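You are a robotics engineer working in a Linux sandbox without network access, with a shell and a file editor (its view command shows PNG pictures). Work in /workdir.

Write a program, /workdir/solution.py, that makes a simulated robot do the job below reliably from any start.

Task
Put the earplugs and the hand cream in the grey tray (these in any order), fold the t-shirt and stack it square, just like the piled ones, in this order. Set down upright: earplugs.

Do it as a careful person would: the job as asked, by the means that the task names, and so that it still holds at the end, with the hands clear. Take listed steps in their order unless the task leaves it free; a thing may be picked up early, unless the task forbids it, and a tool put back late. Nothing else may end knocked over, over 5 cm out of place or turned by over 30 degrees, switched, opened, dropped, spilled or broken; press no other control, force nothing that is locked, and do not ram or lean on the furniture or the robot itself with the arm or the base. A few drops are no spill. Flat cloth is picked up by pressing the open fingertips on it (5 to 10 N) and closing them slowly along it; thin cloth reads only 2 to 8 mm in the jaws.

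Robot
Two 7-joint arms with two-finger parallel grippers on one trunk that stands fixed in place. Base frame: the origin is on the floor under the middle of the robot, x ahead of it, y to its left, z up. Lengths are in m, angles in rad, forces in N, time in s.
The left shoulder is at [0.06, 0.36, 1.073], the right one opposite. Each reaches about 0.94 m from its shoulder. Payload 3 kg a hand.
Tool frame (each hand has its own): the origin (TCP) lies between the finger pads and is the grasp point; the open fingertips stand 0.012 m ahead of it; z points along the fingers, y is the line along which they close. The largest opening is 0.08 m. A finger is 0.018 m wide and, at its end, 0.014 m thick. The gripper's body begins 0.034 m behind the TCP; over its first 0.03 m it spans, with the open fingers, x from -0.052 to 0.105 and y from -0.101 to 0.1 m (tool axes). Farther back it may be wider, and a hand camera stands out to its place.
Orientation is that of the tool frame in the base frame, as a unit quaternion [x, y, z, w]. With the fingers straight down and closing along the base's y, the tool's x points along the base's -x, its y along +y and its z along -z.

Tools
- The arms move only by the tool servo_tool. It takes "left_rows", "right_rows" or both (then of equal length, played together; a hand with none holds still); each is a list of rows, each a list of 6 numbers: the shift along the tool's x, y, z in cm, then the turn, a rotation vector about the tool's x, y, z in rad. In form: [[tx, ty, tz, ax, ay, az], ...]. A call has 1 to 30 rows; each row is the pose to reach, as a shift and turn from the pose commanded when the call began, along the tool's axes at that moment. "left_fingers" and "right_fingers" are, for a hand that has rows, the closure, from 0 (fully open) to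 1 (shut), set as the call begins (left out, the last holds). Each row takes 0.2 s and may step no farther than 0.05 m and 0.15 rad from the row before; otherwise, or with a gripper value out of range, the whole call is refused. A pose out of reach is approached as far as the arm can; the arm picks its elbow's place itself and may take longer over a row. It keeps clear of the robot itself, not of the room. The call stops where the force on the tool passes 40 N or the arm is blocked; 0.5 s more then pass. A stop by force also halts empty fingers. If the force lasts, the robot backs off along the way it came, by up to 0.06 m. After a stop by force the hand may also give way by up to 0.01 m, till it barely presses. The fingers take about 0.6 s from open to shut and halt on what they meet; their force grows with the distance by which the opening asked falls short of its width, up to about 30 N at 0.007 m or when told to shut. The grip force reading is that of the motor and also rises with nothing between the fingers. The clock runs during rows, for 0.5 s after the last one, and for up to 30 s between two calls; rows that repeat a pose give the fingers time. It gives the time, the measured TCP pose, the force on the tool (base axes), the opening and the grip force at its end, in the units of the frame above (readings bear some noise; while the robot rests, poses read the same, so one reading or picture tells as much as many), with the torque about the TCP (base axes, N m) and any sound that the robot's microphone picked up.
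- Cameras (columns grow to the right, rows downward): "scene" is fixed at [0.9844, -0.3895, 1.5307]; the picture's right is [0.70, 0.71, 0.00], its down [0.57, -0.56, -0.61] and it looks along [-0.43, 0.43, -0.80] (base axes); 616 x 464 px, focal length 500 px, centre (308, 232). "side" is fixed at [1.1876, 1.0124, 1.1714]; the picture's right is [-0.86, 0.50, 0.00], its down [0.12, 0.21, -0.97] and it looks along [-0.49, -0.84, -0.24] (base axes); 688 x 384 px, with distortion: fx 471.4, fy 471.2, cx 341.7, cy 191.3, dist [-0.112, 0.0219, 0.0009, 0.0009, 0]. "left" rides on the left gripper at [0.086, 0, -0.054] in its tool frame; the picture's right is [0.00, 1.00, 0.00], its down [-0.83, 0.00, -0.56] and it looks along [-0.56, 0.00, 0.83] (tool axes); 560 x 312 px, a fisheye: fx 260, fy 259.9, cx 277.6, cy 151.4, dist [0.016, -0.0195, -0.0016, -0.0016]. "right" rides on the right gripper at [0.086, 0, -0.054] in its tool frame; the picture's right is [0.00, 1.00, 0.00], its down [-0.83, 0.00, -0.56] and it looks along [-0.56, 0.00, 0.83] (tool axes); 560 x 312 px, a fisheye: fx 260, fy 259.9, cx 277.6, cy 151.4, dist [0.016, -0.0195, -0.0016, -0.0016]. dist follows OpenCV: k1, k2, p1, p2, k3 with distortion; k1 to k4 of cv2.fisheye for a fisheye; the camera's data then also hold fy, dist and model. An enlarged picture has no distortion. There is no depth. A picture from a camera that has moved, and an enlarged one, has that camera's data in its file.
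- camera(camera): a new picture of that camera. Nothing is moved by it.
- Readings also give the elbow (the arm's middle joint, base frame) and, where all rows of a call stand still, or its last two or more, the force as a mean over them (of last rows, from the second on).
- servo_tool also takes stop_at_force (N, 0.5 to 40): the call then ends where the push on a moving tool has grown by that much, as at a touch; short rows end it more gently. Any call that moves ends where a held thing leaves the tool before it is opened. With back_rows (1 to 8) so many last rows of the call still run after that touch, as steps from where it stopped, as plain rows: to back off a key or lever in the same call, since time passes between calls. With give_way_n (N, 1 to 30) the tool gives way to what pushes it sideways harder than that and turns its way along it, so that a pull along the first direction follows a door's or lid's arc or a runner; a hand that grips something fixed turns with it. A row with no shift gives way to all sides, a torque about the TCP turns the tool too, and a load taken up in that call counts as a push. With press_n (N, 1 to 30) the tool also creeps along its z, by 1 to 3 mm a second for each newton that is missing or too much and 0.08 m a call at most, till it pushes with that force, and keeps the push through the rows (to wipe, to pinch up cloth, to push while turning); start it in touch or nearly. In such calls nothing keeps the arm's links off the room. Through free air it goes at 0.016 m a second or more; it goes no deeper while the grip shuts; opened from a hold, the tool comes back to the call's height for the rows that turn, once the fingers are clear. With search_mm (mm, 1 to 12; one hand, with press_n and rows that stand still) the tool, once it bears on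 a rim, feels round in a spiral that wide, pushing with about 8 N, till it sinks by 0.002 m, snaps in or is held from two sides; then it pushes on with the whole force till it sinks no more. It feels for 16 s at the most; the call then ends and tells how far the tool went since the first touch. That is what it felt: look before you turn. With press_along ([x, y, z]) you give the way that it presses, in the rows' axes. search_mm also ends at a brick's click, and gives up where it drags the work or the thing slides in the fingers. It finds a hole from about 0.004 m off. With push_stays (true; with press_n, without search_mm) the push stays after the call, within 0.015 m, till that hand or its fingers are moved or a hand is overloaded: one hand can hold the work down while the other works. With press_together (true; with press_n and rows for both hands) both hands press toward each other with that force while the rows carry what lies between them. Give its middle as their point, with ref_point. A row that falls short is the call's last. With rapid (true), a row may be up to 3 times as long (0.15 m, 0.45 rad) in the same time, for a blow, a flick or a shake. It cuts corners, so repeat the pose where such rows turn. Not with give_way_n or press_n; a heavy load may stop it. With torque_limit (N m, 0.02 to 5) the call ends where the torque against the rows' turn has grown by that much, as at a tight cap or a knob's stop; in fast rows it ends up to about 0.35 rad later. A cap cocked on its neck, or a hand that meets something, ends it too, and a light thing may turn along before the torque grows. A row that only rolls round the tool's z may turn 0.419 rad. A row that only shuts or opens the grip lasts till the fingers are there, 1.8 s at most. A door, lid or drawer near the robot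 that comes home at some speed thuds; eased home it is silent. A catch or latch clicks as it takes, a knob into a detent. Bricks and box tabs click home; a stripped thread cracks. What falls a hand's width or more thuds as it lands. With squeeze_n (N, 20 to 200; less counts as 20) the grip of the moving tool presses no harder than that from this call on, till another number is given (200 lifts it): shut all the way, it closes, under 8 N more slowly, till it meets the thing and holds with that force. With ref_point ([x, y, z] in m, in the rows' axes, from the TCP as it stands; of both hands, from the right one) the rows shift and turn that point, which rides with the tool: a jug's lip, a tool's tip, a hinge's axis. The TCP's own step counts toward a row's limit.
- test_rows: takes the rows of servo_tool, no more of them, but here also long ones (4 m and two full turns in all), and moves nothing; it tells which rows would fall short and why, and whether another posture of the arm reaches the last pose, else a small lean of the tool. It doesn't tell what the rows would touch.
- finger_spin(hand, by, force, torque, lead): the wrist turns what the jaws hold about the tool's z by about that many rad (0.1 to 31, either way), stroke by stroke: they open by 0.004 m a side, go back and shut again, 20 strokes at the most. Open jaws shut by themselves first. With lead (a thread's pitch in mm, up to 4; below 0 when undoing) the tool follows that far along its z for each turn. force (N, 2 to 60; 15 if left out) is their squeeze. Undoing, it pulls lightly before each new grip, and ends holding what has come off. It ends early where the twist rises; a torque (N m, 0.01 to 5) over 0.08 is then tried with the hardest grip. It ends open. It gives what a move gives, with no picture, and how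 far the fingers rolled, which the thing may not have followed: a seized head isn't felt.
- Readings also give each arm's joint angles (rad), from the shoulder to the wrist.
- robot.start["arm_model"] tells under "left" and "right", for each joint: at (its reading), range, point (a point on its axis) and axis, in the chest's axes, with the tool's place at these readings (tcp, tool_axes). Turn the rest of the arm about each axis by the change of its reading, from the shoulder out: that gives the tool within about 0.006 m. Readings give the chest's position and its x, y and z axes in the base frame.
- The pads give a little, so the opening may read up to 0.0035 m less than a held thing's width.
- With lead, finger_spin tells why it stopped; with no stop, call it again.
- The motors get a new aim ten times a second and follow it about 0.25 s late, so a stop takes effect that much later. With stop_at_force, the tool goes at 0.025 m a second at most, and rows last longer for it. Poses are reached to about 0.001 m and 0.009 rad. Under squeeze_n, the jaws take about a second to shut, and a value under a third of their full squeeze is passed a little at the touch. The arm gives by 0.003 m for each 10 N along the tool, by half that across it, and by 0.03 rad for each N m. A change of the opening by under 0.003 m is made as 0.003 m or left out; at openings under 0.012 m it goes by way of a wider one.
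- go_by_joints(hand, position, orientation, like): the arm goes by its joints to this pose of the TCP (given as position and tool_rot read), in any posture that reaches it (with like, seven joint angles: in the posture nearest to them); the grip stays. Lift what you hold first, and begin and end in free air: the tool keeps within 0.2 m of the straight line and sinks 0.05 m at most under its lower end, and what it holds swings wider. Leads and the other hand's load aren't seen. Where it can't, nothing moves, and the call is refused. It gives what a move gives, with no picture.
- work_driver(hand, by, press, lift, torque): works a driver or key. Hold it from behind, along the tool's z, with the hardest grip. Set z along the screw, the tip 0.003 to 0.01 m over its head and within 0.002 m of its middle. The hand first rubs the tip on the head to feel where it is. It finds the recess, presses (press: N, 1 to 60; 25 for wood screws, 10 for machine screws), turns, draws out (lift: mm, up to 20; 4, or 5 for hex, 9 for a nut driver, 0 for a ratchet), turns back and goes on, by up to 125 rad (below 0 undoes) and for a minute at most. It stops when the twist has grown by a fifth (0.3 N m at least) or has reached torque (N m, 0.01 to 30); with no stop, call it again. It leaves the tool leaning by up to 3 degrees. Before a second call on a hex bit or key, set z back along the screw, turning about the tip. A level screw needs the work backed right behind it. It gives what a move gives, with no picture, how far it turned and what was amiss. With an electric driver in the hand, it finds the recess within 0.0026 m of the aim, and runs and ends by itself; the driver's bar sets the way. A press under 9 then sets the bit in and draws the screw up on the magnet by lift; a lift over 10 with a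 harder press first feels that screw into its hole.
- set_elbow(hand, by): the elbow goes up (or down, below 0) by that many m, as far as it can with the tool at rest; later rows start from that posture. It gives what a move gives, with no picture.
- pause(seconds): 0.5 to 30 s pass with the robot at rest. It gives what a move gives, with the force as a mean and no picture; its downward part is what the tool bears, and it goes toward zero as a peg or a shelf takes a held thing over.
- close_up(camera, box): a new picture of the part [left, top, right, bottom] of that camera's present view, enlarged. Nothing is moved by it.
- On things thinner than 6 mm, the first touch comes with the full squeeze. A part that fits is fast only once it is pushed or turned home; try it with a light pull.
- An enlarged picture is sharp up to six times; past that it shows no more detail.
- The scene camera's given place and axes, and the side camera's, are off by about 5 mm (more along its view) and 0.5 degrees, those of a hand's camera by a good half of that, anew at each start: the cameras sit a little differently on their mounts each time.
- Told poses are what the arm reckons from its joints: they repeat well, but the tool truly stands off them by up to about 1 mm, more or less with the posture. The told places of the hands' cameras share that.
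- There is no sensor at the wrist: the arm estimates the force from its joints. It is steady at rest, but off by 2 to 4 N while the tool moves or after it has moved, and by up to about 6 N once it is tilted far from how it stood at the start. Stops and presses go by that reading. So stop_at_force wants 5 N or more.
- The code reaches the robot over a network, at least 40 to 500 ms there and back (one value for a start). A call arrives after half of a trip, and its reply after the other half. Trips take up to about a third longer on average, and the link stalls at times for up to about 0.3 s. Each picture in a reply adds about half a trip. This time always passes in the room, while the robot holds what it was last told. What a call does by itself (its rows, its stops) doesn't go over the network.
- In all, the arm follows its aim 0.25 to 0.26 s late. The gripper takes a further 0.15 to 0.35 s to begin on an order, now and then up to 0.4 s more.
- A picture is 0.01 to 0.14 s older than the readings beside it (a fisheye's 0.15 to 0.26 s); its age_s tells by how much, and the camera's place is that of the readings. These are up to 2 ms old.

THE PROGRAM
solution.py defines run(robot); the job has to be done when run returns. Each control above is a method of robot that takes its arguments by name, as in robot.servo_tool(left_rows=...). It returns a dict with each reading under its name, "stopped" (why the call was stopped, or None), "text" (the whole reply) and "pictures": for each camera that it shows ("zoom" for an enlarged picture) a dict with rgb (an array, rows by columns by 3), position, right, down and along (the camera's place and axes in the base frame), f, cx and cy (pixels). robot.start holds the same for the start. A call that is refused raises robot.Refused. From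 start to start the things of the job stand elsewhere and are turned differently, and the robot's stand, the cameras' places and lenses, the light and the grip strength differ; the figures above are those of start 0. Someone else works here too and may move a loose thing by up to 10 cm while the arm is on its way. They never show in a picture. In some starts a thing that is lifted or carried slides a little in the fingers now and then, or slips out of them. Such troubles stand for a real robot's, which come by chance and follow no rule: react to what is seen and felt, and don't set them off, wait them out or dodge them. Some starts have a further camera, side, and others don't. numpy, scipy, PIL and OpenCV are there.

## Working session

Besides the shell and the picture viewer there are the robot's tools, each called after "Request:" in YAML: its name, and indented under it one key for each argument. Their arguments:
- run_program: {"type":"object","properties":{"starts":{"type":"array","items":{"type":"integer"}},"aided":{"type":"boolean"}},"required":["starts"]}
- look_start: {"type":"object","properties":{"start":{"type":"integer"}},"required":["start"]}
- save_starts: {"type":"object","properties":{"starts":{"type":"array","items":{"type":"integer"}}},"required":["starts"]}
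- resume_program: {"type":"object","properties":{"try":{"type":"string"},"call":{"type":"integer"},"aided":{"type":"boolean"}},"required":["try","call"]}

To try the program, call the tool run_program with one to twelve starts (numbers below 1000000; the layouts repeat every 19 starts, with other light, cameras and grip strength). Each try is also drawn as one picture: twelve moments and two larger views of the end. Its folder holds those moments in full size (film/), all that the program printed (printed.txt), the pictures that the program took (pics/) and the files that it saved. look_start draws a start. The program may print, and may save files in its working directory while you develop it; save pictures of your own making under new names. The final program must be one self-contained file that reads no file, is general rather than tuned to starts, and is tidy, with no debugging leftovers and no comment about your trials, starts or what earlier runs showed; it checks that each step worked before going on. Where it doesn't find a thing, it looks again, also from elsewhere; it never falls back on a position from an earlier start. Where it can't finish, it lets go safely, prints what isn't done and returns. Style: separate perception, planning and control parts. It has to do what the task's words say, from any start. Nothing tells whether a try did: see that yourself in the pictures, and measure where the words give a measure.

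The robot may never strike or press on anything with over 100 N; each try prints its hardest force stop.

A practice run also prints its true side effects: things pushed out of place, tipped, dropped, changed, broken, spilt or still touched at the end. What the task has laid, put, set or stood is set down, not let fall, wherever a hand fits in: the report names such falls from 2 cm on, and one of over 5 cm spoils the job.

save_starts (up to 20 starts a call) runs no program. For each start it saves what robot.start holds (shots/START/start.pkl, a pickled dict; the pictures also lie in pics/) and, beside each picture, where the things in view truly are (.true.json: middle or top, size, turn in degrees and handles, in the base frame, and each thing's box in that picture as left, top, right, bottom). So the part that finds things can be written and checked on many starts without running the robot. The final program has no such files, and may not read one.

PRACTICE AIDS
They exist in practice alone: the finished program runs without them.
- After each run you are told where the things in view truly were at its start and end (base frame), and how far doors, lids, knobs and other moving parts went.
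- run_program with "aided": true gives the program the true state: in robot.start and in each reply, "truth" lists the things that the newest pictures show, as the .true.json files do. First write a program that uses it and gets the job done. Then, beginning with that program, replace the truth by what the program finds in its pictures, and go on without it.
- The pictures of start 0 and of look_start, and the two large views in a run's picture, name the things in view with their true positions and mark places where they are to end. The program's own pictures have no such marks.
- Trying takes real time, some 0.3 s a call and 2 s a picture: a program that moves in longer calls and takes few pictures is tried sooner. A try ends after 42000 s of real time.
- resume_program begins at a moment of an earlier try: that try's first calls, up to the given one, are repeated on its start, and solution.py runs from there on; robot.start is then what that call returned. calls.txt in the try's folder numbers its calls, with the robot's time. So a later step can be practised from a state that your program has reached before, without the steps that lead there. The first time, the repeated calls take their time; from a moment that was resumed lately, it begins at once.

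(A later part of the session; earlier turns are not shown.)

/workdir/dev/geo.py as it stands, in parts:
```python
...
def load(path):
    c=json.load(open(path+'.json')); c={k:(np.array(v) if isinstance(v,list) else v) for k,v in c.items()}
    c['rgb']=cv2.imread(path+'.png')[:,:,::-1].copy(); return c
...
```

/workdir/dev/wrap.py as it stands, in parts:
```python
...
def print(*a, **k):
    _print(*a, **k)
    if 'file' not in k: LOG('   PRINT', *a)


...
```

```bash
cd /workdir && cat src/a_base.py src/c_plan.py src/d_ctl.py
```

```text
"""Put two jars into a tray, then fold a t-shirt and stack it on a pile of folded ones.

The shirt is spread by its cuffs, turned over by its hem, folded in half by its shoulders and
folded in thirds as it is laid on the pile. That takes both hands and a clear table, so the tray
is slid aside and the pile is slid within reach of both arms; both are put back afterwards.

Lengths are in metres, in the base frame; angles on the table are in degrees from x towards y.
"""
from collections import namedtuple
from contextlib import contextmanager, suppress

import cv2
import numpy as np
from scipy.optimize import least_squares
from scipy.spatial.transform import Rotation

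HANDS = ("left", "right")
SHOULDER = {"left": np.array([0.06, 0.36, 1.073]), "right": np.array([0.06, -0.36, 1.073])}
FINGERTIP = 0.012
FULL_OPENING = 0.08

Pose = namedtuple("Pose", "point axes")
Place = namedtuple("Place", "centre angle")
Bench = namedtuple("Bench", "z front left")
Jar = namedtuple("Jar", "name colour bands radius height grip slot turn must_stand")
Lie = namedtuple("Lie", "centre angle tip")
Box = namedtuple("Box", "place length width")
Outline = namedtuple("Outline", "map find_ends reaches tolerance notch")
Corner = namedtuple("Corner", "point turn inward index")
Swing = namedtuple("Swing", "rows pace poses")

# bands: heights between which the side is coloured; grip: height of the grasp;
# slot: preferred place along the tray; turn: the hand's yaw against the tray when setting down.
JARS = (Jar("hand cream", "green", ((0.002, 0.030),), 0.026, 0.030,
            grip=0.022, slot=-0.015, turn=-90, must_stand=False),
        Jar("earplugs", "orange", ((0.005, 0.017), (0.026, 0.034), (0.039, 0.047)), 0.0225, 0.047,
            grip=0.037, slot=0.046, turn=0, must_stand=True))
TRAY_LENGTH, TRAY_WIDTH, TRAY_HEIGHT, TRAY_WALL = 0.167, 0.096, 0.025, 0.004
ROUGH_BENCH_HEIGHT = 0.74
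ROUGH_PILE_HEIGHT = 0.035


class Trouble(Exception):
    """A step did not work."""


# ------------------------------------------------------------------------------------ geometry

def unit(angle):
    angle = np.radians(angle)
    return np.stack([np.cos(angle), np.sin(angle)], -1)


def heading(vector):
    vector = np.asarray(vector)
    return np.degrees(np.arctan2(vector[..., 1], vector[..., 0]))


def wrap(angle, period=360):
    return (angle + period / 2) % period - period / 2


def cross(a, b):
    return a[..., 0] * b[..., 1] - a[..., 1] * b[..., 0]


def distance(a, b):
    return np.linalg.norm(np.subtract(a, b), axis=-1)


def lifted(xy, z):
    xy = np.asarray(xy, float)
    return np.concatenate([xy, np.full(xy.shape[:-1] + (1,), z)], -1)


def spot(place, along, across):
    """The point that lies so far along and to the left of a place."""
    along, across = np.asarray(along)[..., None], np.asarray(across)[..., None]
    return place.centre + along * unit(place.angle) + across * unit(place.angle + 90)


def local(place, points):
    """The inverse of spot: distances along and to the left."""
    offset = np.asarray(points) - place.centre
    return offset @ unit(place.angle), offset @ unit(place.angle + 90)


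def rectangle(place, length, width):
    return spot(place, np.array([1, -1, -1, 1]) * length / 2, np.array([1, 1, -1, -1]) * width / 2)


# ------------------------------------------------------------------------------------ planning

EASY_STRETCH, FULL_STRETCH = 0.69, 0.705
MIDDLE_YAW = {"left": -55, "right": 55}
PILE_GYRATION = (0.125, 0.145, 0.165)
PUSH_CREEP = 0.25
EASY_JOINTS = [0, 0.3, 0, 1.8, 0, 1.2, 0]


def tool_axes(angles):
    """The axes of a hand from its lean about x and y and its yaw, in radians."""
    turn = Rotation.from_rotvec([*angles[:2], 0]) * Rotation.from_euler("z", angles[2])
    return turn.as_matrix() @ np.diag([-1.0, 1, -1])


def tool_angles(hand, axes):
    """The inverse of tool_axes, with the yaw counted the way round that this wrist can turn."""
    lean = np.arccos(np.clip(-axes[2, 2], -1, 1)) * unit(heading(axes[:, 2]) - 90)
    yaw = heading(tool_axes([*lean, 0]).T @ axes[:, 0] * [1, -1, 1])
    return np.append(lean, np.radians(wrap(yaw - MIDDLE_YAW[hand]) + MIDDLE_YAW[hand]))


def pose(xy, z, yaw=0, tilt=0, toward=None):
    """A hand pointing down, turned by yaw, its fingers leaning by tilt toward a heading."""
    lean = tilt * unit((yaw if toward is None else toward) - 90)
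    return Pose(lifted(xy, z), tool_axes(np.radians([*lean, yaw])))


def shifted(start, by):
    return Pose(start.point + by, start.axes)


def raised(start, by):
    return shifted(start, (0, 0, by))


def stretch(hand, target):
    """The distance from the shoulder to the wrist's centre at a pose."""
    flange = target.point - 0.2104 * target.axes[:, 2] - SHOULDER[hand]
    axial = flange @ target.axes[:, 2]
    return np.hypot(axial, np.linalg.norm(flange - axial * target.axes[:, 2]) - 0.088)


def reaching(hand, xy, z, yaw=None, tilt=0, limit=EASY_STRETCH):
    """A pose that leans away from the shoulder by tilt, or as much more as it takes to get there."""
    outward = heading(xy - SHOULDER[hand][:2])
    poses = [pose(xy, z, outward if yaw is None else yaw, lean, outward) for lean in range(tilt, 90, 2)]
    stretches = np.array([stretch(hand, target) for target in poses])
    return poses[np.argmax(stretches <= max(limit, stretches.min() + 0.002))]


def abreast(x, y, z, half_span, tilt=0, yaws=(-90, 90)):
    """Both hands side by side, as when they hold up a cloth."""
    return {hand: reaching(hand, np.array([x, y + side * half_span]), z, yaw, tilt)
            for hand, side, yaw in zip(HANDS, (1, -1), yaws)}


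def in_line(middle, angle, z, half_span, tilt=0):
    """Both hands on a line; the angle points from the right hand to the left one."""
    return {"left": reaching("left", middle + half_span * unit(angle), z, angle - 180, tilt, 0.70),
            "right": reaching("right", middle - half_span * unit(angle), z, angle, tilt, 0.70)}


def fingertips_at(target, gap):
    """The pose that has the lower edge of its fingertips a gap above the target's point."""
    lean = np.arccos(np.clip(-target.axes[2, 2], -1, 1))
    height = FINGERTIP * np.cos(lean) + 0.009 * np.sin(lean)
    return shifted(target, np.append(-FINGERTIP * target.axes[:2, 2], gap + height))


def plan_tracks(starts, legs, step):
    """The poses of each hand, row by row. A leg is a Swing or just the poses to go to."""
    paces = {"even": lambda s: s, "soft": lambda s: (1 - np.cos(np.pi * s)) / 2,
             "start": lambda s: 1 - np.cos(np.pi * s / 2), "stop": lambda s: np.sin(np.pi * s / 2)}
    legs = [leg if isinstance(leg, Swing) else Swing(None, "even", leg) for leg in legs]
    tracks = {hand: [starts[hand]] for hand in HANDS if any(hand in leg.poses for leg in legs)}
    for rows, pace, poses in legs:
        ends = {hand: np.array([[*point, *tool_angles(hand, axes)] for point, axes in (track[-1], poses.get(hand, track[-1]))])
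                for hand, track in tracks.items()}
        rows = rows or 1 + int(max(max(distance(a[:3], b[:3]) / step, distance(a[3:], b[3:]) / 0.14) for a, b in ends.values()))
        for hand, (start, end) in ends.items():
            way = start + np.outer(paces[pace](np.arange(1, rows + 1) / rows), end - start)
            tracks[hand] += [Pose(row[:3], tool_axes(row[3:])) for row in way]
    return tracks


def in_tray(jar, centre, tray):
    along, across = local(tray, centre)
    return abs(along) < TRAY_LENGTH / 2 - jar.radius + 0.01 and abs(across) < TRAY_WIDTH / 2 - jar.radius + 0.01


def plan_slot(jar, tray, other, other_centre):
    """The place in the tray where a jar and the fingers fit, with the hand's yaw as its angle."""
    along, across = Grid((-0.052, 0.053), (-0.016, 0.017), 0.002).points.reshape(-1, 2).T
    fingers = 0.02 if jar.turn else 0
    other_along, other_across = local(tray, other_centre)
    room = np.min([TRAY_LENGTH / 2 - TRAY_WALL - abs(along) - jar.radius - fingers,
                   TRAY_WIDTH / 2 - TRAY_WALL - abs(across) - jar.radius,
                   np.hypot((abs(along - other_along) - fingers).clip(0), across - other_across) - jar.radius - other.radius], 0)
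    best = np.argmax(room.clip(None, 0.011) - 0.02 * np.hypot(along - jar.slot, across))
    return Place(spot(tray, along[best], across[best]), tray.angle + jar.turn)


def plan_jar_move(centre, slot, z, obstacles):
    """The poses to take a standing jar and to set it down, with the open fingers well clear."""
    best, best_cost = None, np.inf
    for yaw in range(-135, 76, 15):
        for tilt in range(0, 31, 5):
            poses = pose(centre, z, yaw, tilt), pose(slot.centre, z, slot.angle, tilt)
            if max(stretch("left", target) for target in poses) <= FULL_STRETCH:
                fingers = centre + np.outer([-0.05, 0.05], unit(yaw + 90))
                room = distance(obstacles[:, None], fingers).min(initial=0.035)
                cost = tilt / 1500 + abs(yaw - slot.angle) / 30000 - room
                if cost < best_cost:
                    best, best_cost = poses, cost
                break
    return best


def plan_tray_hold(tray, jars):
    """The point of a long wall, as distances along and across the tray, that is clear of the jars."""
    def cost(point):
        inner_finger = spot(tray, point[0], point[1] / 2)
        room = min(distance(inner_finger, place.centre) - jar.radius for jar, place in jars.items())
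        return 0.02 * (point[0] - point[1]) - min(room, 0.02)

    return min(((along, side * (TRAY_WIDTH - TRAY_WALL) / 2) for along in np.linspace(-0.062, 0.02, 9) for side in (1, -1)), key=cost)


def misplacement(place, goal):
    """How far a place is from a goal, with 6 degrees counting as much as a centimetre."""
    return max(distance(place.centre, goal.centre), abs(wrap(place.angle - goal.angle)) / 600)


def plan_drag(pile, goal, bench, left_limit):
    """Where to press on the pile and the curve to drag that point along, as places of the finger.

    The pile turns about the finger as a trailer does. Curves are tried for several spreads of its
    friction, and the shortest one that ends at the goal's angle for all of them is taken.
    """
    start = pile.place
    pins = np.array([(0, 0)] + [(0.11 * size * a, 0.08 * size * b) for size in (0.3, 0.6, 1)
                                for a in (-1, 0, 1) for b in (-1, 0, 1) if a or b])
    bends = Grid((-0.36, 0.37), (-0.36, 0.37), 0.04).points.reshape(-1, 2)
    pins, bends = np.repeat(pins, len(bends), 0), np.tile(bends, (len(pins), 1))
    first, last = spot(start, *pins.T), spot(goal, *pins.T)
    s = np.linspace(0, 1, 25)[:, None, None]
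    curves = first + s * (last - first) + 2 * s * (1 - s) * bends
    arm, bearing = np.linalg.norm(pins, axis=1), heading(pins)
    angles = [np.full((len(PILE_GYRATION), len(pins)), float(start.angle))]
    for step in np.diff(curves, axis=0):
        lever = arm[:, None] * unit(angles[-1] + bearing)
        angles.append(angles[-1] + np.degrees(cross(lever, step) / (np.square(PILE_GYRATION)[:, None] + arm ** 2)))
    miss = np.mean(wrap(angles[-1] - goal.angle) ** 2, 0)
    angles = np.array(angles)[:, 1]
    centres = curves - arm[:, None] * unit(angles + bearing)
    sweep = centres[..., 1] + abs(unit(angles)[..., ::-1]) @ [pile.length / 2, pile.width / 2]
    excess = [distance(curves, SHOULDER["right"][:2]) - 0.785,
              bench.front + 0.03 - curves[..., 0],
              min(bench.front + 0.07, start.centre[0]) - centres[..., 0],
              min(start.centre[1], goal.centre[1]) - 0.1 - centres[..., 1],
              sweep - np.maximum(left_limit, np.maximum(sweep[0], sweep[-1]))]
    length = distance(curves[1:], curves[:-1]).sum(0)
    best = np.argmin(miss / 36 + length / 0.12 + arm / 0.2 + 400 * np.clip(excess, 0, None).max(1).sum(0))
    count = int(length[best] / 0.02) + 3
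    way = np.r_[0, np.cumsum(distance(curves[1:, best], curves[:-1, best]))] + 1e-6 * np.arange(len(s))
    x, y, angle = (np.interp(np.linspace(0, way[-1], count), way, values)
                   for values in (*curves[:, best].T, angles[:, best]))
    return [Place(np.array(point), turn - angle.mean()) for *point, turn in zip(x, y, angle)]


def plan_push(pile, goal, way):
    """The places that two fingers pass as they push the pile by its rim, and where it stops.

    The way is the push's angle to the pile: 0 from its lower end, -90 from its left side. The pile
    follows like a cart. How sharply it turns is set by the fingers' offset from its middle and by
    the slant of their push, which also makes them creep along the rim.
    """
    depth, breadth = (pile.width, pile.length) if way else (pile.length, pile.width)

    def course(offset, first_slant, last_slant, length, steps=16):
        slants = np.linspace(first_slant, last_slant, steps)
        offsets = offset + PUSH_CREEP * np.r_[0, np.cumsum(slants)] * length / steps
        turns = np.degrees(-(offsets[1:] + slants * depth / 2) / PILE_GYRATION[1] ** 2 * length / steps)
        angles = pile.place.angle + way + np.r_[0, np.cumsum(turns)]
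        headings = angles[1:] - turns / 2
        moves = (unit(headings) + slants[:, None] * unit(headings + 90)) * length / steps
        places = Place(pile.place.centre + np.cumsum(np.vstack([[0, 0], moves]), 0), angles)
        return Place(spot(places, -depth / 2 - 0.012, offsets), angles), Place(places.centre[-1], angles[-1] - way)

    def misfit(plan):
        fingers, end = course(*plan)
        overreach = max(distance(fingers.centre, SHOULDER["right"][:2]).max() - 0.78, 0)
        return [*(end.centre - goal.centre) / 0.01, wrap(end.angle - goal.angle) / 8, overreach / 0.002,
                *plan[:3] / [0.15, 0.5, 0.5]]

    most = np.array([breadth / 2 - 0.08, 0.4, 0.4, 0.5])
    plan = least_squares(misfit, [0, 0, 0, 0.1], bounds=(most * [-1, -1, -1, 0], most), x_scale=most).x
    fingers, end = course(*plan, int(plan[3] / 0.015) + 2)
    return [Place(*place) for place in zip(*fingers)], end


# ------------------------------------------------------------------------------------- control

class Arms:
    """Moves the two hands and keeps the latest readings."""

    def __init__(self, robot):
        self.robot, self.reading = robot, robot.start

    def pose(self, hand):
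        return Pose(np.array(self.reading[hand + "_position"], float),
                    Rotation.from_quat(self.reading[hand + "_tool_rot"]).as_matrix())

    def opening(self, hand):
        return self.reading[hand + "_opening"]

    def load(self, hand):
        return self.reading[hand + "_ft_force"][2]

    def _servo(self, rows, openings, options):
        call = {hand + "_rows": hand_rows for hand, hand_rows in rows.items()}
        call.update({hand + "_fingers": float(np.clip(1 - opening / FULL_OPENING, 0, 1))
                     for hand, opening in (openings or {}).items() if hand in rows})
        try:
            self.reading = self.robot.servo_tool(**call, **options)
        except self.robot.Refused as refusal:
            raise Trouble(f"a move was refused: {refusal}") from refusal
        return self.reading["stopped"]

    def move(self, *legs, openings=None, step=0.048, **options):
        """Follow the legs. Tells whether a touch that was felt for ended the move."""
        tracks = plan_tracks({hand: self.pose(hand) for hand in HANDS}, legs, step)
        for first in range(0, len(next(iter(tracks.values()))) - 1, 30):
            rows = {}
            for hand, track in tracks.items():
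                base = track[first]
                rows[hand] = [[*(100 * (point - base.point) @ base.axes).tolist(),
                               *Rotation.from_matrix(base.axes.T @ axes).as_rotvec().tolist()]
                              for point, axes in track[first + 1:first + 31]]
            rapid = any(distance(a.point, b.point) > 0.0495 or Rotation.from_matrix(a.axes.T @ b.axes).magnitude() > 0.148
                        for track in tracks.values() for a, b in zip(track[first:first + 30], track[first + 1:]))
            stopped = self._servo(rows, openings, dict(options, rapid=True) if rapid else options)
            if stopped and "stop_at_force" in options:
                return True
            if stopped:
                raise Trouble(f"a move was stopped: {stopped}")
        for hand, track in tracks.items():
            if distance(self.pose(hand).point, track[-1].point) > 0.03:
                raise Trouble(f"the {hand} hand did not get where it should")
        return False

    def gets_to(self, hand, *poses):
        """Try a move that the other arm may be in the way of; the arms keep clear of each other."""
        with suppress(Trouble):
            self.move(*({hand: target} for target in poses))
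        return distance(self.pose(hand).point, poses[-1].point) < 0.004

    def unwind(self, hand):
        """Bring the elbow back above the arm if it has swung aside. The hand must be in free air."""
        if abs(self.reading[hand + "_joint angles"][2]) > 0.45:
            try:
                self.reading = self.robot.go_by_joints(hand=hand, position=self.reading[hand + "_position"],
                                                       orientation=self.reading[hand + "_tool_rot"], like=EASY_JOINTS)
            except self.robot.Refused:
                self.reading = self.robot.set_elbow(hand=hand, by=0.3)

    def stay(self, hands, rows=1, openings=None, **options):
        self._servo({hand: [[0.0] * 6] * rows for hand in hands}, openings, options)

    def set_fingers(self, hands, opening, **options):
        self.stay(hands, openings={hand: opening for hand in hands}, **options)

    def rise(self, hands, by):
        self.move({hand: raised(self.pose(hand), by) for hand in hands})

    def lower(self, hand, z, slack=0.008):
        """Go straight down to a height or a touch. Tells whether the hand came that near to the height."""
        for force in (5, 9):
            here = self.pose(hand)
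            self.move({hand: raised(here, z - here.point[2])}, step=0.005, stop_at_force=force)
            if self.pose(hand).point[2] < z + slack:
                return True
        return False

    def release(self, hands, opening, away=(0, 0, 0.08)):
        self.set_fingers(hands, opening)
        self.move({hand: shifted(self.pose(hand), away) for hand in hands})

    def touch_down(self, hands, force):
        """Creep down until each hand presses on what lies under it."""
        for _ in range(8):
            self.stay(hands, 3, press_n=force)
            if min(self.load(hand) for hand in hands) > force - 2.5:
                return
        raise Trouble("nothing was felt under the fingers")

    def pinch(self, targets, opening=0.04, thickness=0.004, force=7):
        """Press the open fingertips on cloth at the targets and close them along it."""
        contacts = {hand: fingertips_at(target, thickness) for hand, target in targets.items()}
        self.move(*({hand: raised(contact, gap) for hand, contact in contacts.items()} for gap in (0.05, 0.016, 0.005, 0)),
                  openings={hand: opening for hand in targets})
        self.touch_down(list(targets), force)
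        self.set_fingers(list(targets), 0, press_n=force, squeeze_n=200)

    def drag(self, hand, places, top):
        """Press on a thing whose top is about that high and slide it. Tells the height felt."""
        start = pose(places[0].centre, top + FINGERTIP, places[0].angle)
        self.move(*({hand: raised(start, gap)} for gap in (0.07, 0.025, 0.01)), openings={hand: 0.02})
        self.touch_down([hand], 6)
        z = self.pose(hand).point[2]
        self.move(*({hand: pose(place.centre, z, place.angle)} for place in places[1:]), press_n=10)
        self.rise([hand], 0.08)
        return z - FINGERTIP

    def push(self, hand, places, z):
        """Push a thing along the table with the open fingers, their tips just above the height z."""
        places = [places[0]._replace(centre=spot(places[0], back, 0)) for back in (-0.04, -0.022, -0.008)] + places
        poses = [fingertips_at(pose(place.centre, z, place.angle, 4), 0.005) for place in places]
        self.move(*({hand: raised(poses[0], gap)} for gap in (0.1, 0.025, 0.008, 0)), openings={hand: FULL_OPENING})
        self.move(*({hand: target} for target in poses[1:]), stop_at_force=20)
        here = self.pose(hand)
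        back = shifted(here, np.append(0.035 * here.axes[:2, 0], 0.005))
        self.move({hand: back}, {hand: raised(back, 0.1)})
```

View /workdir/v/o.png

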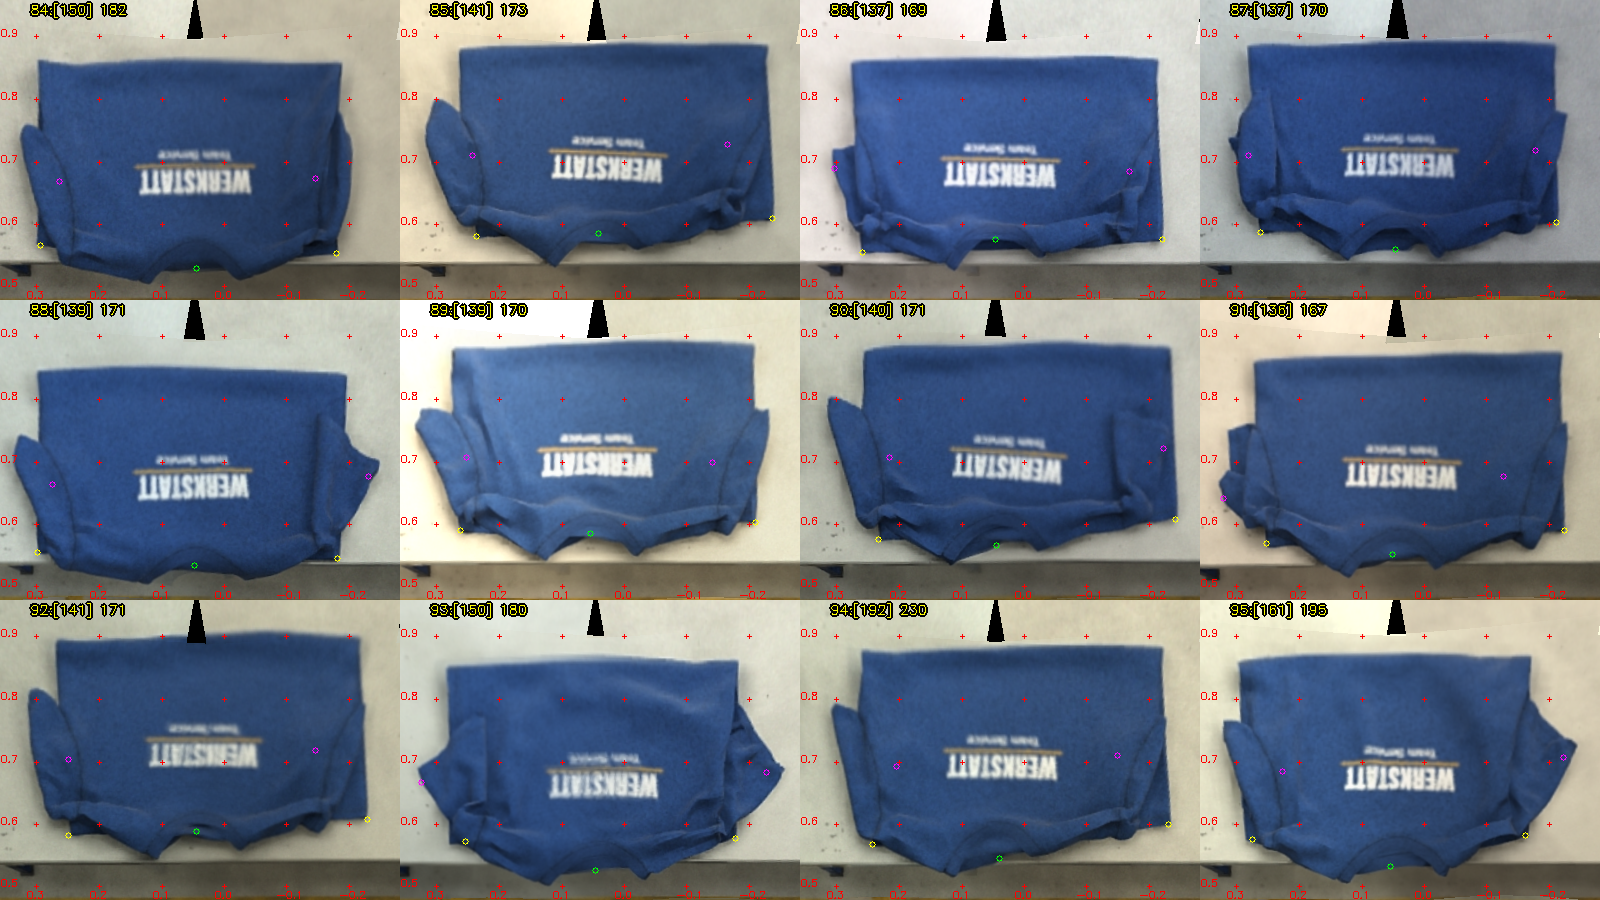

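```bash
cd /workdir && grep -n "take_crease" runs/048_start93/log.txt | cut -c1-230 | head -30; cat dev/wrap.py | head -70
```

```text
269:[168] take_crease<fold_onto_pile<stack_shirt 15 t=270.8 w=15397 | l 0.831,0.160,0.840 F-0,0,-0 o79.6 g0 q0.2,1.0,0.2,1.2,-0.3,0.8,-2.7 | r 0.583,-0.051,0.882 F-0,0,-0 o80.1 g0 q0.5,0.4,0.1,2.2,-0.6,0.3,1.0
270:[169] pinch<pinch<take_crease 4 t=272.1 w=15410 | l 0.830,0.159,0.762 F1,0,2 o49.6 g0 q0.2,1.1,0.1,1.1,-0.3,0.7,-2.7
274:[173] take_crease<fold_onto_pile<stack_shirt 4 t=279.1 w=15548 | l 0.825,0.161,0.786 F2,2,-2 o6.6 g10 q-0.2,1.2,0.6,1.4,-0.1,0.4,-3.1
275:[174] gets_to<take_crease<fold_onto_pile 6 t=280.8 w=15577 | r 0.615,0.188,0.815 F-0,-0,-1 o80.1 g0 q0.7,1.0,0.1,1.3,-0.5,0.7,1.2
276:[175] pinch<pinch<take_crease 4 t=282.2 w=15601 | r 0.611,0.188,0.763 F1,-1,1 o50.0 g0 q0.8,1.1,0.1,1.3,-0.5,0.6,1.2
279:STATE take_crease 177 {'bench': Bench(z=(0.7404999999999999), front=(0.5380000000000001), left=(0.6440000000000008)), 'mount_shift': {'left': np.array([ 5.59581894e-04, -5.66128297e-04,  4.69284410e-05]), 'right': np.array([ 0


# ---- DEV WRAPPER
import time as _time, traceback as _tb, sys as _sys, pickle as _pk, base64 as _b64


def LOG(*a):
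    with open('log.txt', 'a') as f:
        print(*a, file=f)


def note(*a):
    with np.printoptions(precision=3, suppress=True, linewidth=200):
        LOG('   #', *[round(x, 4) if isinstance(x, float) else x for x in a])


_print = print
def print(*a, **k):
    _print(*a, **k)
    if 'file' not in k: LOG('   PRINT', *a)


class Spy:
    def __init__(s, robot, n=0):
        s.r, s.start, s.Refused, s.n, s.cpu = robot, robot.start, robot.Refused, n, _time.process_time()

    def __getattr__(s, name):
        def call(**a):
            cpu = _time.process_time() - s.cpu
            rep = getattr(s.r, name)(**a)
            s.n += 1
            fr, who = _sys._getframe(1), []
            while fr and len(who) < 3:
                if fr.f_code.co_name not in ('_servo', '<listcomp>', '<genexpr>', '<lambda>', '<dictcomp>', 'move', 'stay', 'picture', 'look_from', 'run'): who.append(fr.f_code.co_name)
                fr = fr.f_back
            f = lambda v, n=3: ','.join(f'{x:.{n}f}' for x in v)
            o = f"[{s.n}] {'<'.join(who)} {a.get('camera') or len(a.get('left_rows') or a.get('right_rows') or [])} t={rep.get('time_s')} w={_time.time() % 100000:.0f}" + (f' cpu={cpu:.1f}' if cpu > 0.5 else '')
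            for h in HANDS:
                if h + '_rows' in a: o += f" | {h[0]} {f(rep[h + '_position'])} F{f(rep[h + '_ft_force'], 0)} o{rep[h + '_opening'] * 1000:.1f} g{rep[h + '_grip_force']:.0f}" + (' q' + f(rep[h + '_joint angles'], 1) if QLOG else '')
                if a.get('hand') == h: o += f" | {name} {h[0]} {f(rep[h + '_position'])} q{f(rep[h + '_joint angles'], 1)}"
            if rep.get('stopped'): o += ' STOP ' + str(rep['stopped'])[:90]
            if 'camera' in a:
                for t in rep.get('truth') or []:
                    if 'neck' in t: o += f"\n      T hem {f(t['own_corners'][0])} {f(t['own_corners'][1])} cuff {f(t['own_corners'][2])} {f(t['own_corners'][3])} neck {f(t['neck'])} top {t['top_z']} C {' '.join(f(c[:2]) for c in t['corners'])}"
                    elif 'centre' in t and TRUTH and any(k in t['name'] for k in TRUTH): o += f"\n      T {t['name']} {f(t['centre'])} {t.get('yaw')}"
            LOG(o)
            s.cpu = _time.process_time()
            return rep
        return call


def keep(job, tag, **more):
    state = {k: v for k, v in vars(job).items() if k not in ('robot', 'arms')}
    LOG(f'STATE {tag} {job.robot.n} ' + repr(dict(state, **more)).replace('\n', ' ').replace('np.float64', '').replace('array(', 'np.array('))


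def restore(job, state):
    vars(job).update(state)


TRUTH = ('folded',)
QLOG = True
_final_run = run


def run(robot):
    try:
        dev(robot)
    except Exception:
        LOG(_tb.format_exc())
```

```bash
cd /workdir && cat > dev/op.py <<'EOF'
#!/usr/bin/env python3
# op.py RUN... : pinch openings along the job
import sys,re,glob
for run in sys.argv[1:]:
  for d in sorted(glob.glob(f'/workdir/runs/{run}_start*'),key=lambda d:int(d.split('start')[-1])):
    L=open(d+'/log.txt').read().split('\n'); out=[]
    for l in L:
        if 'set_fingers<pinch' in l: out.append('/'.join(h+o for h,o in re.findall(r'\| ([lr]) \S+ \S+ o(\S+)',l)))
    last=[l for l in L if re.match(r'\[\d+\] fold_onto_pile',l)]
    print(d.split('start')[-1],' '.join(out),'|',' '.join('/'.join(re.findall(r' o(\S+)',l)) for l in last[:4]))
EOF
python3 dev/op.py 044 046 048
```

```text
60 r3.8 l3.8 l3.5/r4.6 l3.8/r3.2 r4.6 l4.9 r6.6 | 4.2/6.3 4.2/5.9 4.2/5.9 4.2/5.9
61 r4.2 l4.8 l3.8/r3.5 l4.5/r4.8 l8.6 r8.0 | 7.0/7.4 4.8/7.0 4.8/7.0 4.8/7.0
62 r4.3 l4.7 l4.7/r4.3 l3.4/r3.4 l7.1 r8.1 | 6.5/7.1 5.9/6.8 5.9/6.8 5.9/6.8
63 r4.4 l4.4 l3.7/r4.2 l4.2/r3.1 r3.3 l6.2 | 
64 r4.6 l3.3 l3.3/r3.5 l4.2/r4.0 l4.4 r6.8 | 3.7/6.4 3.5/6.2 3.5/6.2 3.5/6.2
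65 r3.7 l3.2 l3.0/r4.6 l3.9/r3.7 l7.6 r5.3 | 6.2/4.4 6.0/4.4 6.0/3.2 6.2/3.2
66 r3.7 l4.0 l3.7/r4.3 l4.0/r2.7 r4.3 l6.0 r7.0 | 3.5/6.3 3.5/6.3 3.5/6.3 3.5/6.3
67 r4.3 l4.1 l4.1/r4.3 l4.1/r6.0 l6.4 r8.1 | 4.3/7.1 4.1/7.1 4.1/7.1 4.1/7.0
68 r3.8 l4.7 l4.0/r3.8 l4.4/r3.8 l7.2 r4.6 | 6.3/4.4 4.9/4.2 4.9/4.2 4.9/4.2
69 r4.4 l4.0 l4.0/r4.0 l3.2/r2.2 l4.0/r4.0 l4.2 r6.8 | 3.8/6.0 3.8/5.2 3.8/5.2 3.8/5.0
70 r3.2 l3.6 l4.0/r3.4 l3.4/r4.0 l6.9 r6.1 | 4.8/5.9 4.6/5.9 4.8/5.9 4.6/5.9
71 r4.2 l3.7 l3.6/r3.9 l3.7/r4.2 l8.1 r6.9 | 6.7/6.7 5.0/6.7 5.0/6.7 5.0/6.7
72 r4.2 l3.3 l3.3/r4.0 l3.5/r4.4 l6.6 r7.7 | 4.4/7.0 4.4/7.0 4.4/7.0 4.4/7.0
73 r3.2 l3.2 l3.6/r3.6 l3.6/r4.4 l6.4 r4.0 r6.4 | 4.0/6.4 4.0/6.0 4.0/6.0 4.0/6.0
74 r4.1 l3.7 | 
75 r4.7 l4.3 l4.0/r3.7 l4.7/r3.7 l4.7 r4.7 r6.5 | 4.0/6.2 4.0/6.2 4.0/5.9 3.7/5.3
76 r4.1 l3.9 l2.9/r3.5 l4.1/r3.5 l4.1 r4.6 r7.1 | 3.5/6.7 3.5/6.6 3.5/6.6 3.5/6.4
77 r4.8 l3.4 l3.4/r3.6 l3.6/r3.6 l5.0 r6.0 | 4.6/4.8 4.6/4.8 4.6/4.8 4.6/4.8
78 r3.8 l3.6 l3.6/r4.2 l3.6/r4.2 l6.1 r6.2 | 3.2/4.8 3.2/4.8 3.2/4.8 3.2/4.7
79 r3.4 l3.4 l3.4/r4.2 l4.2/r3.0 r4.2 l6.1 r7.6 | 4.9/6.8 4.9/6.5 4.9/6.5 4.9/6.5
80 r4.2 l3.5 l3.8/r4.2 l3.8/r3.8 l4.5 r6.4 | 4.2/6.1 4.2/6.1 4.2/6.1 4.2/5.4
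81 r3.1 l3.8 l3.6/r4.6 l4.1/r3.4 l6.7 r6.7 | 4.8/5.0 4.6/5.0 4.6/5.0 4.6/4.8
82 r4.1 l3.5 l4.0/r4.5 l3.5/r3.3 l7.3 r6.8 | 4.7/6.3 4.6/6.3 4.5/6.3 4.5/6.3
83 r3.8 l3.5 l3.5/r3.8 l4.5/r4.8 l7.0 r4.2 r7.0 | 4.8/6.7 4.5/6.4 4.5/6.4 4.5/6.4
84 r3.8 l4.3 l3.6/r4.1 l4.1/r3.8 l7.2 r6.0 | 6.0/5.5 4.8/5.5 4.8/5.5 4.8/5.5
85 r4.6 l3.4 l3.0/r4.0 l4.6/r2.7 r3.4 l6.1 r6.7 | 4.6/6.3 4.6/6.1 4.4/6.1 4.4/5.3
86 r3.2 l4.2 l3.8/r3.8 l4.2/r4.2 l6.6 r6.3 | 4.9/5.3 4.6/4.9 4.6/4.9 4.6/4.9
87 r4.0 l3.5 l3.5/r4.3 l4.0/r4.0 l7.7 r8.5 | 6.5/7.5 6.0/7.0 6.0/7.0 5.5/6.7
88 r3.8 l3.4 l4.2/r3.1 l3.5/r4.9 l7.4 r7.4 | 6.4/6.7 6.0/6.5 6.0/6.5 6.1/6.4
89 r4.0 l3.6 l4.0/r4.0 l3.6/r4.4 l7.6 r6.8 | 7.2/6.4 6.8/6.4 6.8/6.4 6.8/6.4
90 r4.2 l4.0 l4.4/r3.8 l4.6/r3.0 r4.6 l4.0 r8.0 | 3.4/7.0 3.4/6.7 3.4/6.7 3.4/6.5
91 r4.2 l3.8 l4.0/r4.0 l3.6/r4.6 l4.0 r7.6 | 3.6/6.5 3.6/6.3 3.6/6.3 3.6/6.1
92 r4.5 l3.6 l3.6/r4.8 l3.9/r4.5 l4.5 r6.7 | 3.9/6.4 3.9/6.2 3.9/6.2 3.9/6.2
93 r4.6 l4.4 l2.9/r4.4 l3.7/r2.4 r4.4 l7.1 r6.5 | 5.3/5.3 4.9/5.3 4.9/5.3 4.9/5.3
94 r3.8 l3.5 l3.8/r3.8 l3.8/r3.5 l3.8 r5.9 | 3.5/4.6 3.5/4.6 3.5/4.6 3.5/4.6
95 r4.6 l3.4 l3.8/r3.8 l4.1/r4.1 l4.8 r5.0 r6.2 | 4.3/4.8 4.3/4.8 4.3/4.8 4.3/4.6
```

```bash
cd /workdir && python3 - <<'EOF'
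import json,glob
seen=set()
for f in sorted(glob.glob('shots/*/**/*.true.json',recursive=True))[:400]:
    d=json.load(open(f))
    d=d if isinstance(d,list) else d.get('things',d)
    for t in d:
        if 'folded' in t['name']:
            k=(tuple(t.get('size',())))
            if k not in seen: seen.add(k); print(f,t)
for t in d:
    if t['name']=='work t-shirt': print(t)
EOF
grep -E "^STATE" runs/046_start72/log.txt | cut -c1-40; grep -oE "^\[[0-9]+\] \S+ \S+ t=\S+ w=[0-9]+" runs/046_start72/log.txt | awk 'NR%8==1'
```

```text
{'name': 'work t-shirt', 'centre': [0.79, -0.291, 0.757], 'corners': [[0.93, -0.49, 0.742], [0.865, -0.019, 0.749], [0.688, -0.095, 0.741], [0.742, -0.522, 0.749]], 'top_z': 0.814, 'own_corners': [[0.758, -0.438, 0.742], [0.78, -0.432, 0.741], [0.596, -0.231, 0.741], [0.687, -0.324, 0.746]], 'lies_open': 0.32, 'neck': [0.854, -0.038, 0.746], 'box': [172, 155, 314, 254]}
STATE survey 13 {'bench': Bench(z=(0.740
STATE fill_tray 49 {'bench': Bench(z=(0.
STATE fill_tray 63 {'bench': Bench(z=(0.
STATE clear_tray_away 63 {'bench': Bench
STATE spread 79 {'bench': Bench(z=(0.740
STATE turn_over 90 {'bench': Bench(z=(0.
STATE fold_in_half 104 {'bench': Bench(z
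STATE see_half 109 {'bench': Bench(z=(0.
STATE fetch_pile 127 {'bench': Bench(z=(
STATE take_crease 137 {'bench': Bench(z=
STATE fold_onto_pile 144 {'bench': Bench
STATE lies_square 146 {'bench': Bench(z=
STATE fill_tray 160 {'bench': Bench(z=(0
STATE return_tray 160 {'bench': Bench(z=
STATE return_pile 173 {'bench': Bench(z=
[1] survey<dev<<module> 8 t=2.2 w=89589
[9] survey<dev<<module> 21 t=15.2 w=89600
[17] pick<put_in_tray<fill_tray left t=None w=89609
[25] set_fingers<release<put_in_tray 1 t=36.8 w=89620
[33] let_go<attempt<__exit__ 1 t=45.7 w=89629
[41] pick<put_in_tray<fill_tray 1 t=54.7 w=89637
[49] search<see_jars<fill_tray left t=None w=89650
[57] slide_tray<clear_tray_away<stack_shirt 27 t=98.1 w=89686
[65] search<see_cuffs<spread right t=None w=89696
[73] pinch<pinch<spread 11 t=120.3 w=89987
[81] see_shirt<turn_over<insist left t=None w=90491
[89] set_fingers<release<turn_over 1 t=163.9 w=91137
[97] swing<lay_lower_half<fold_in_half 14 t=180.3 w=91468
[105] see_shirt<see_half<stack_shirt 12 t=196.9 w=91849
[113] touch_down<drag<fetch_pile 3 t=209.2 w=91860
[121] touch_down<drag<fetch_pile 3 t=225.6 w=91896
[129] pinch<pinch<take_crease 4 t=238.2 w=91956
[137] set_fingers<pinch<pinch 1 t=258.2 w=92577
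[145] search<lies_square<stack_shirt 1 t=279.6 w=93149
[153] slide_tray<return_tray<dev 30 t=303.0 w=93179
[161] search<see_pile<return_pile 1 t=315.3 w=93194
[169] push<return_pile<dev 16 t=347.0 w=93898
```

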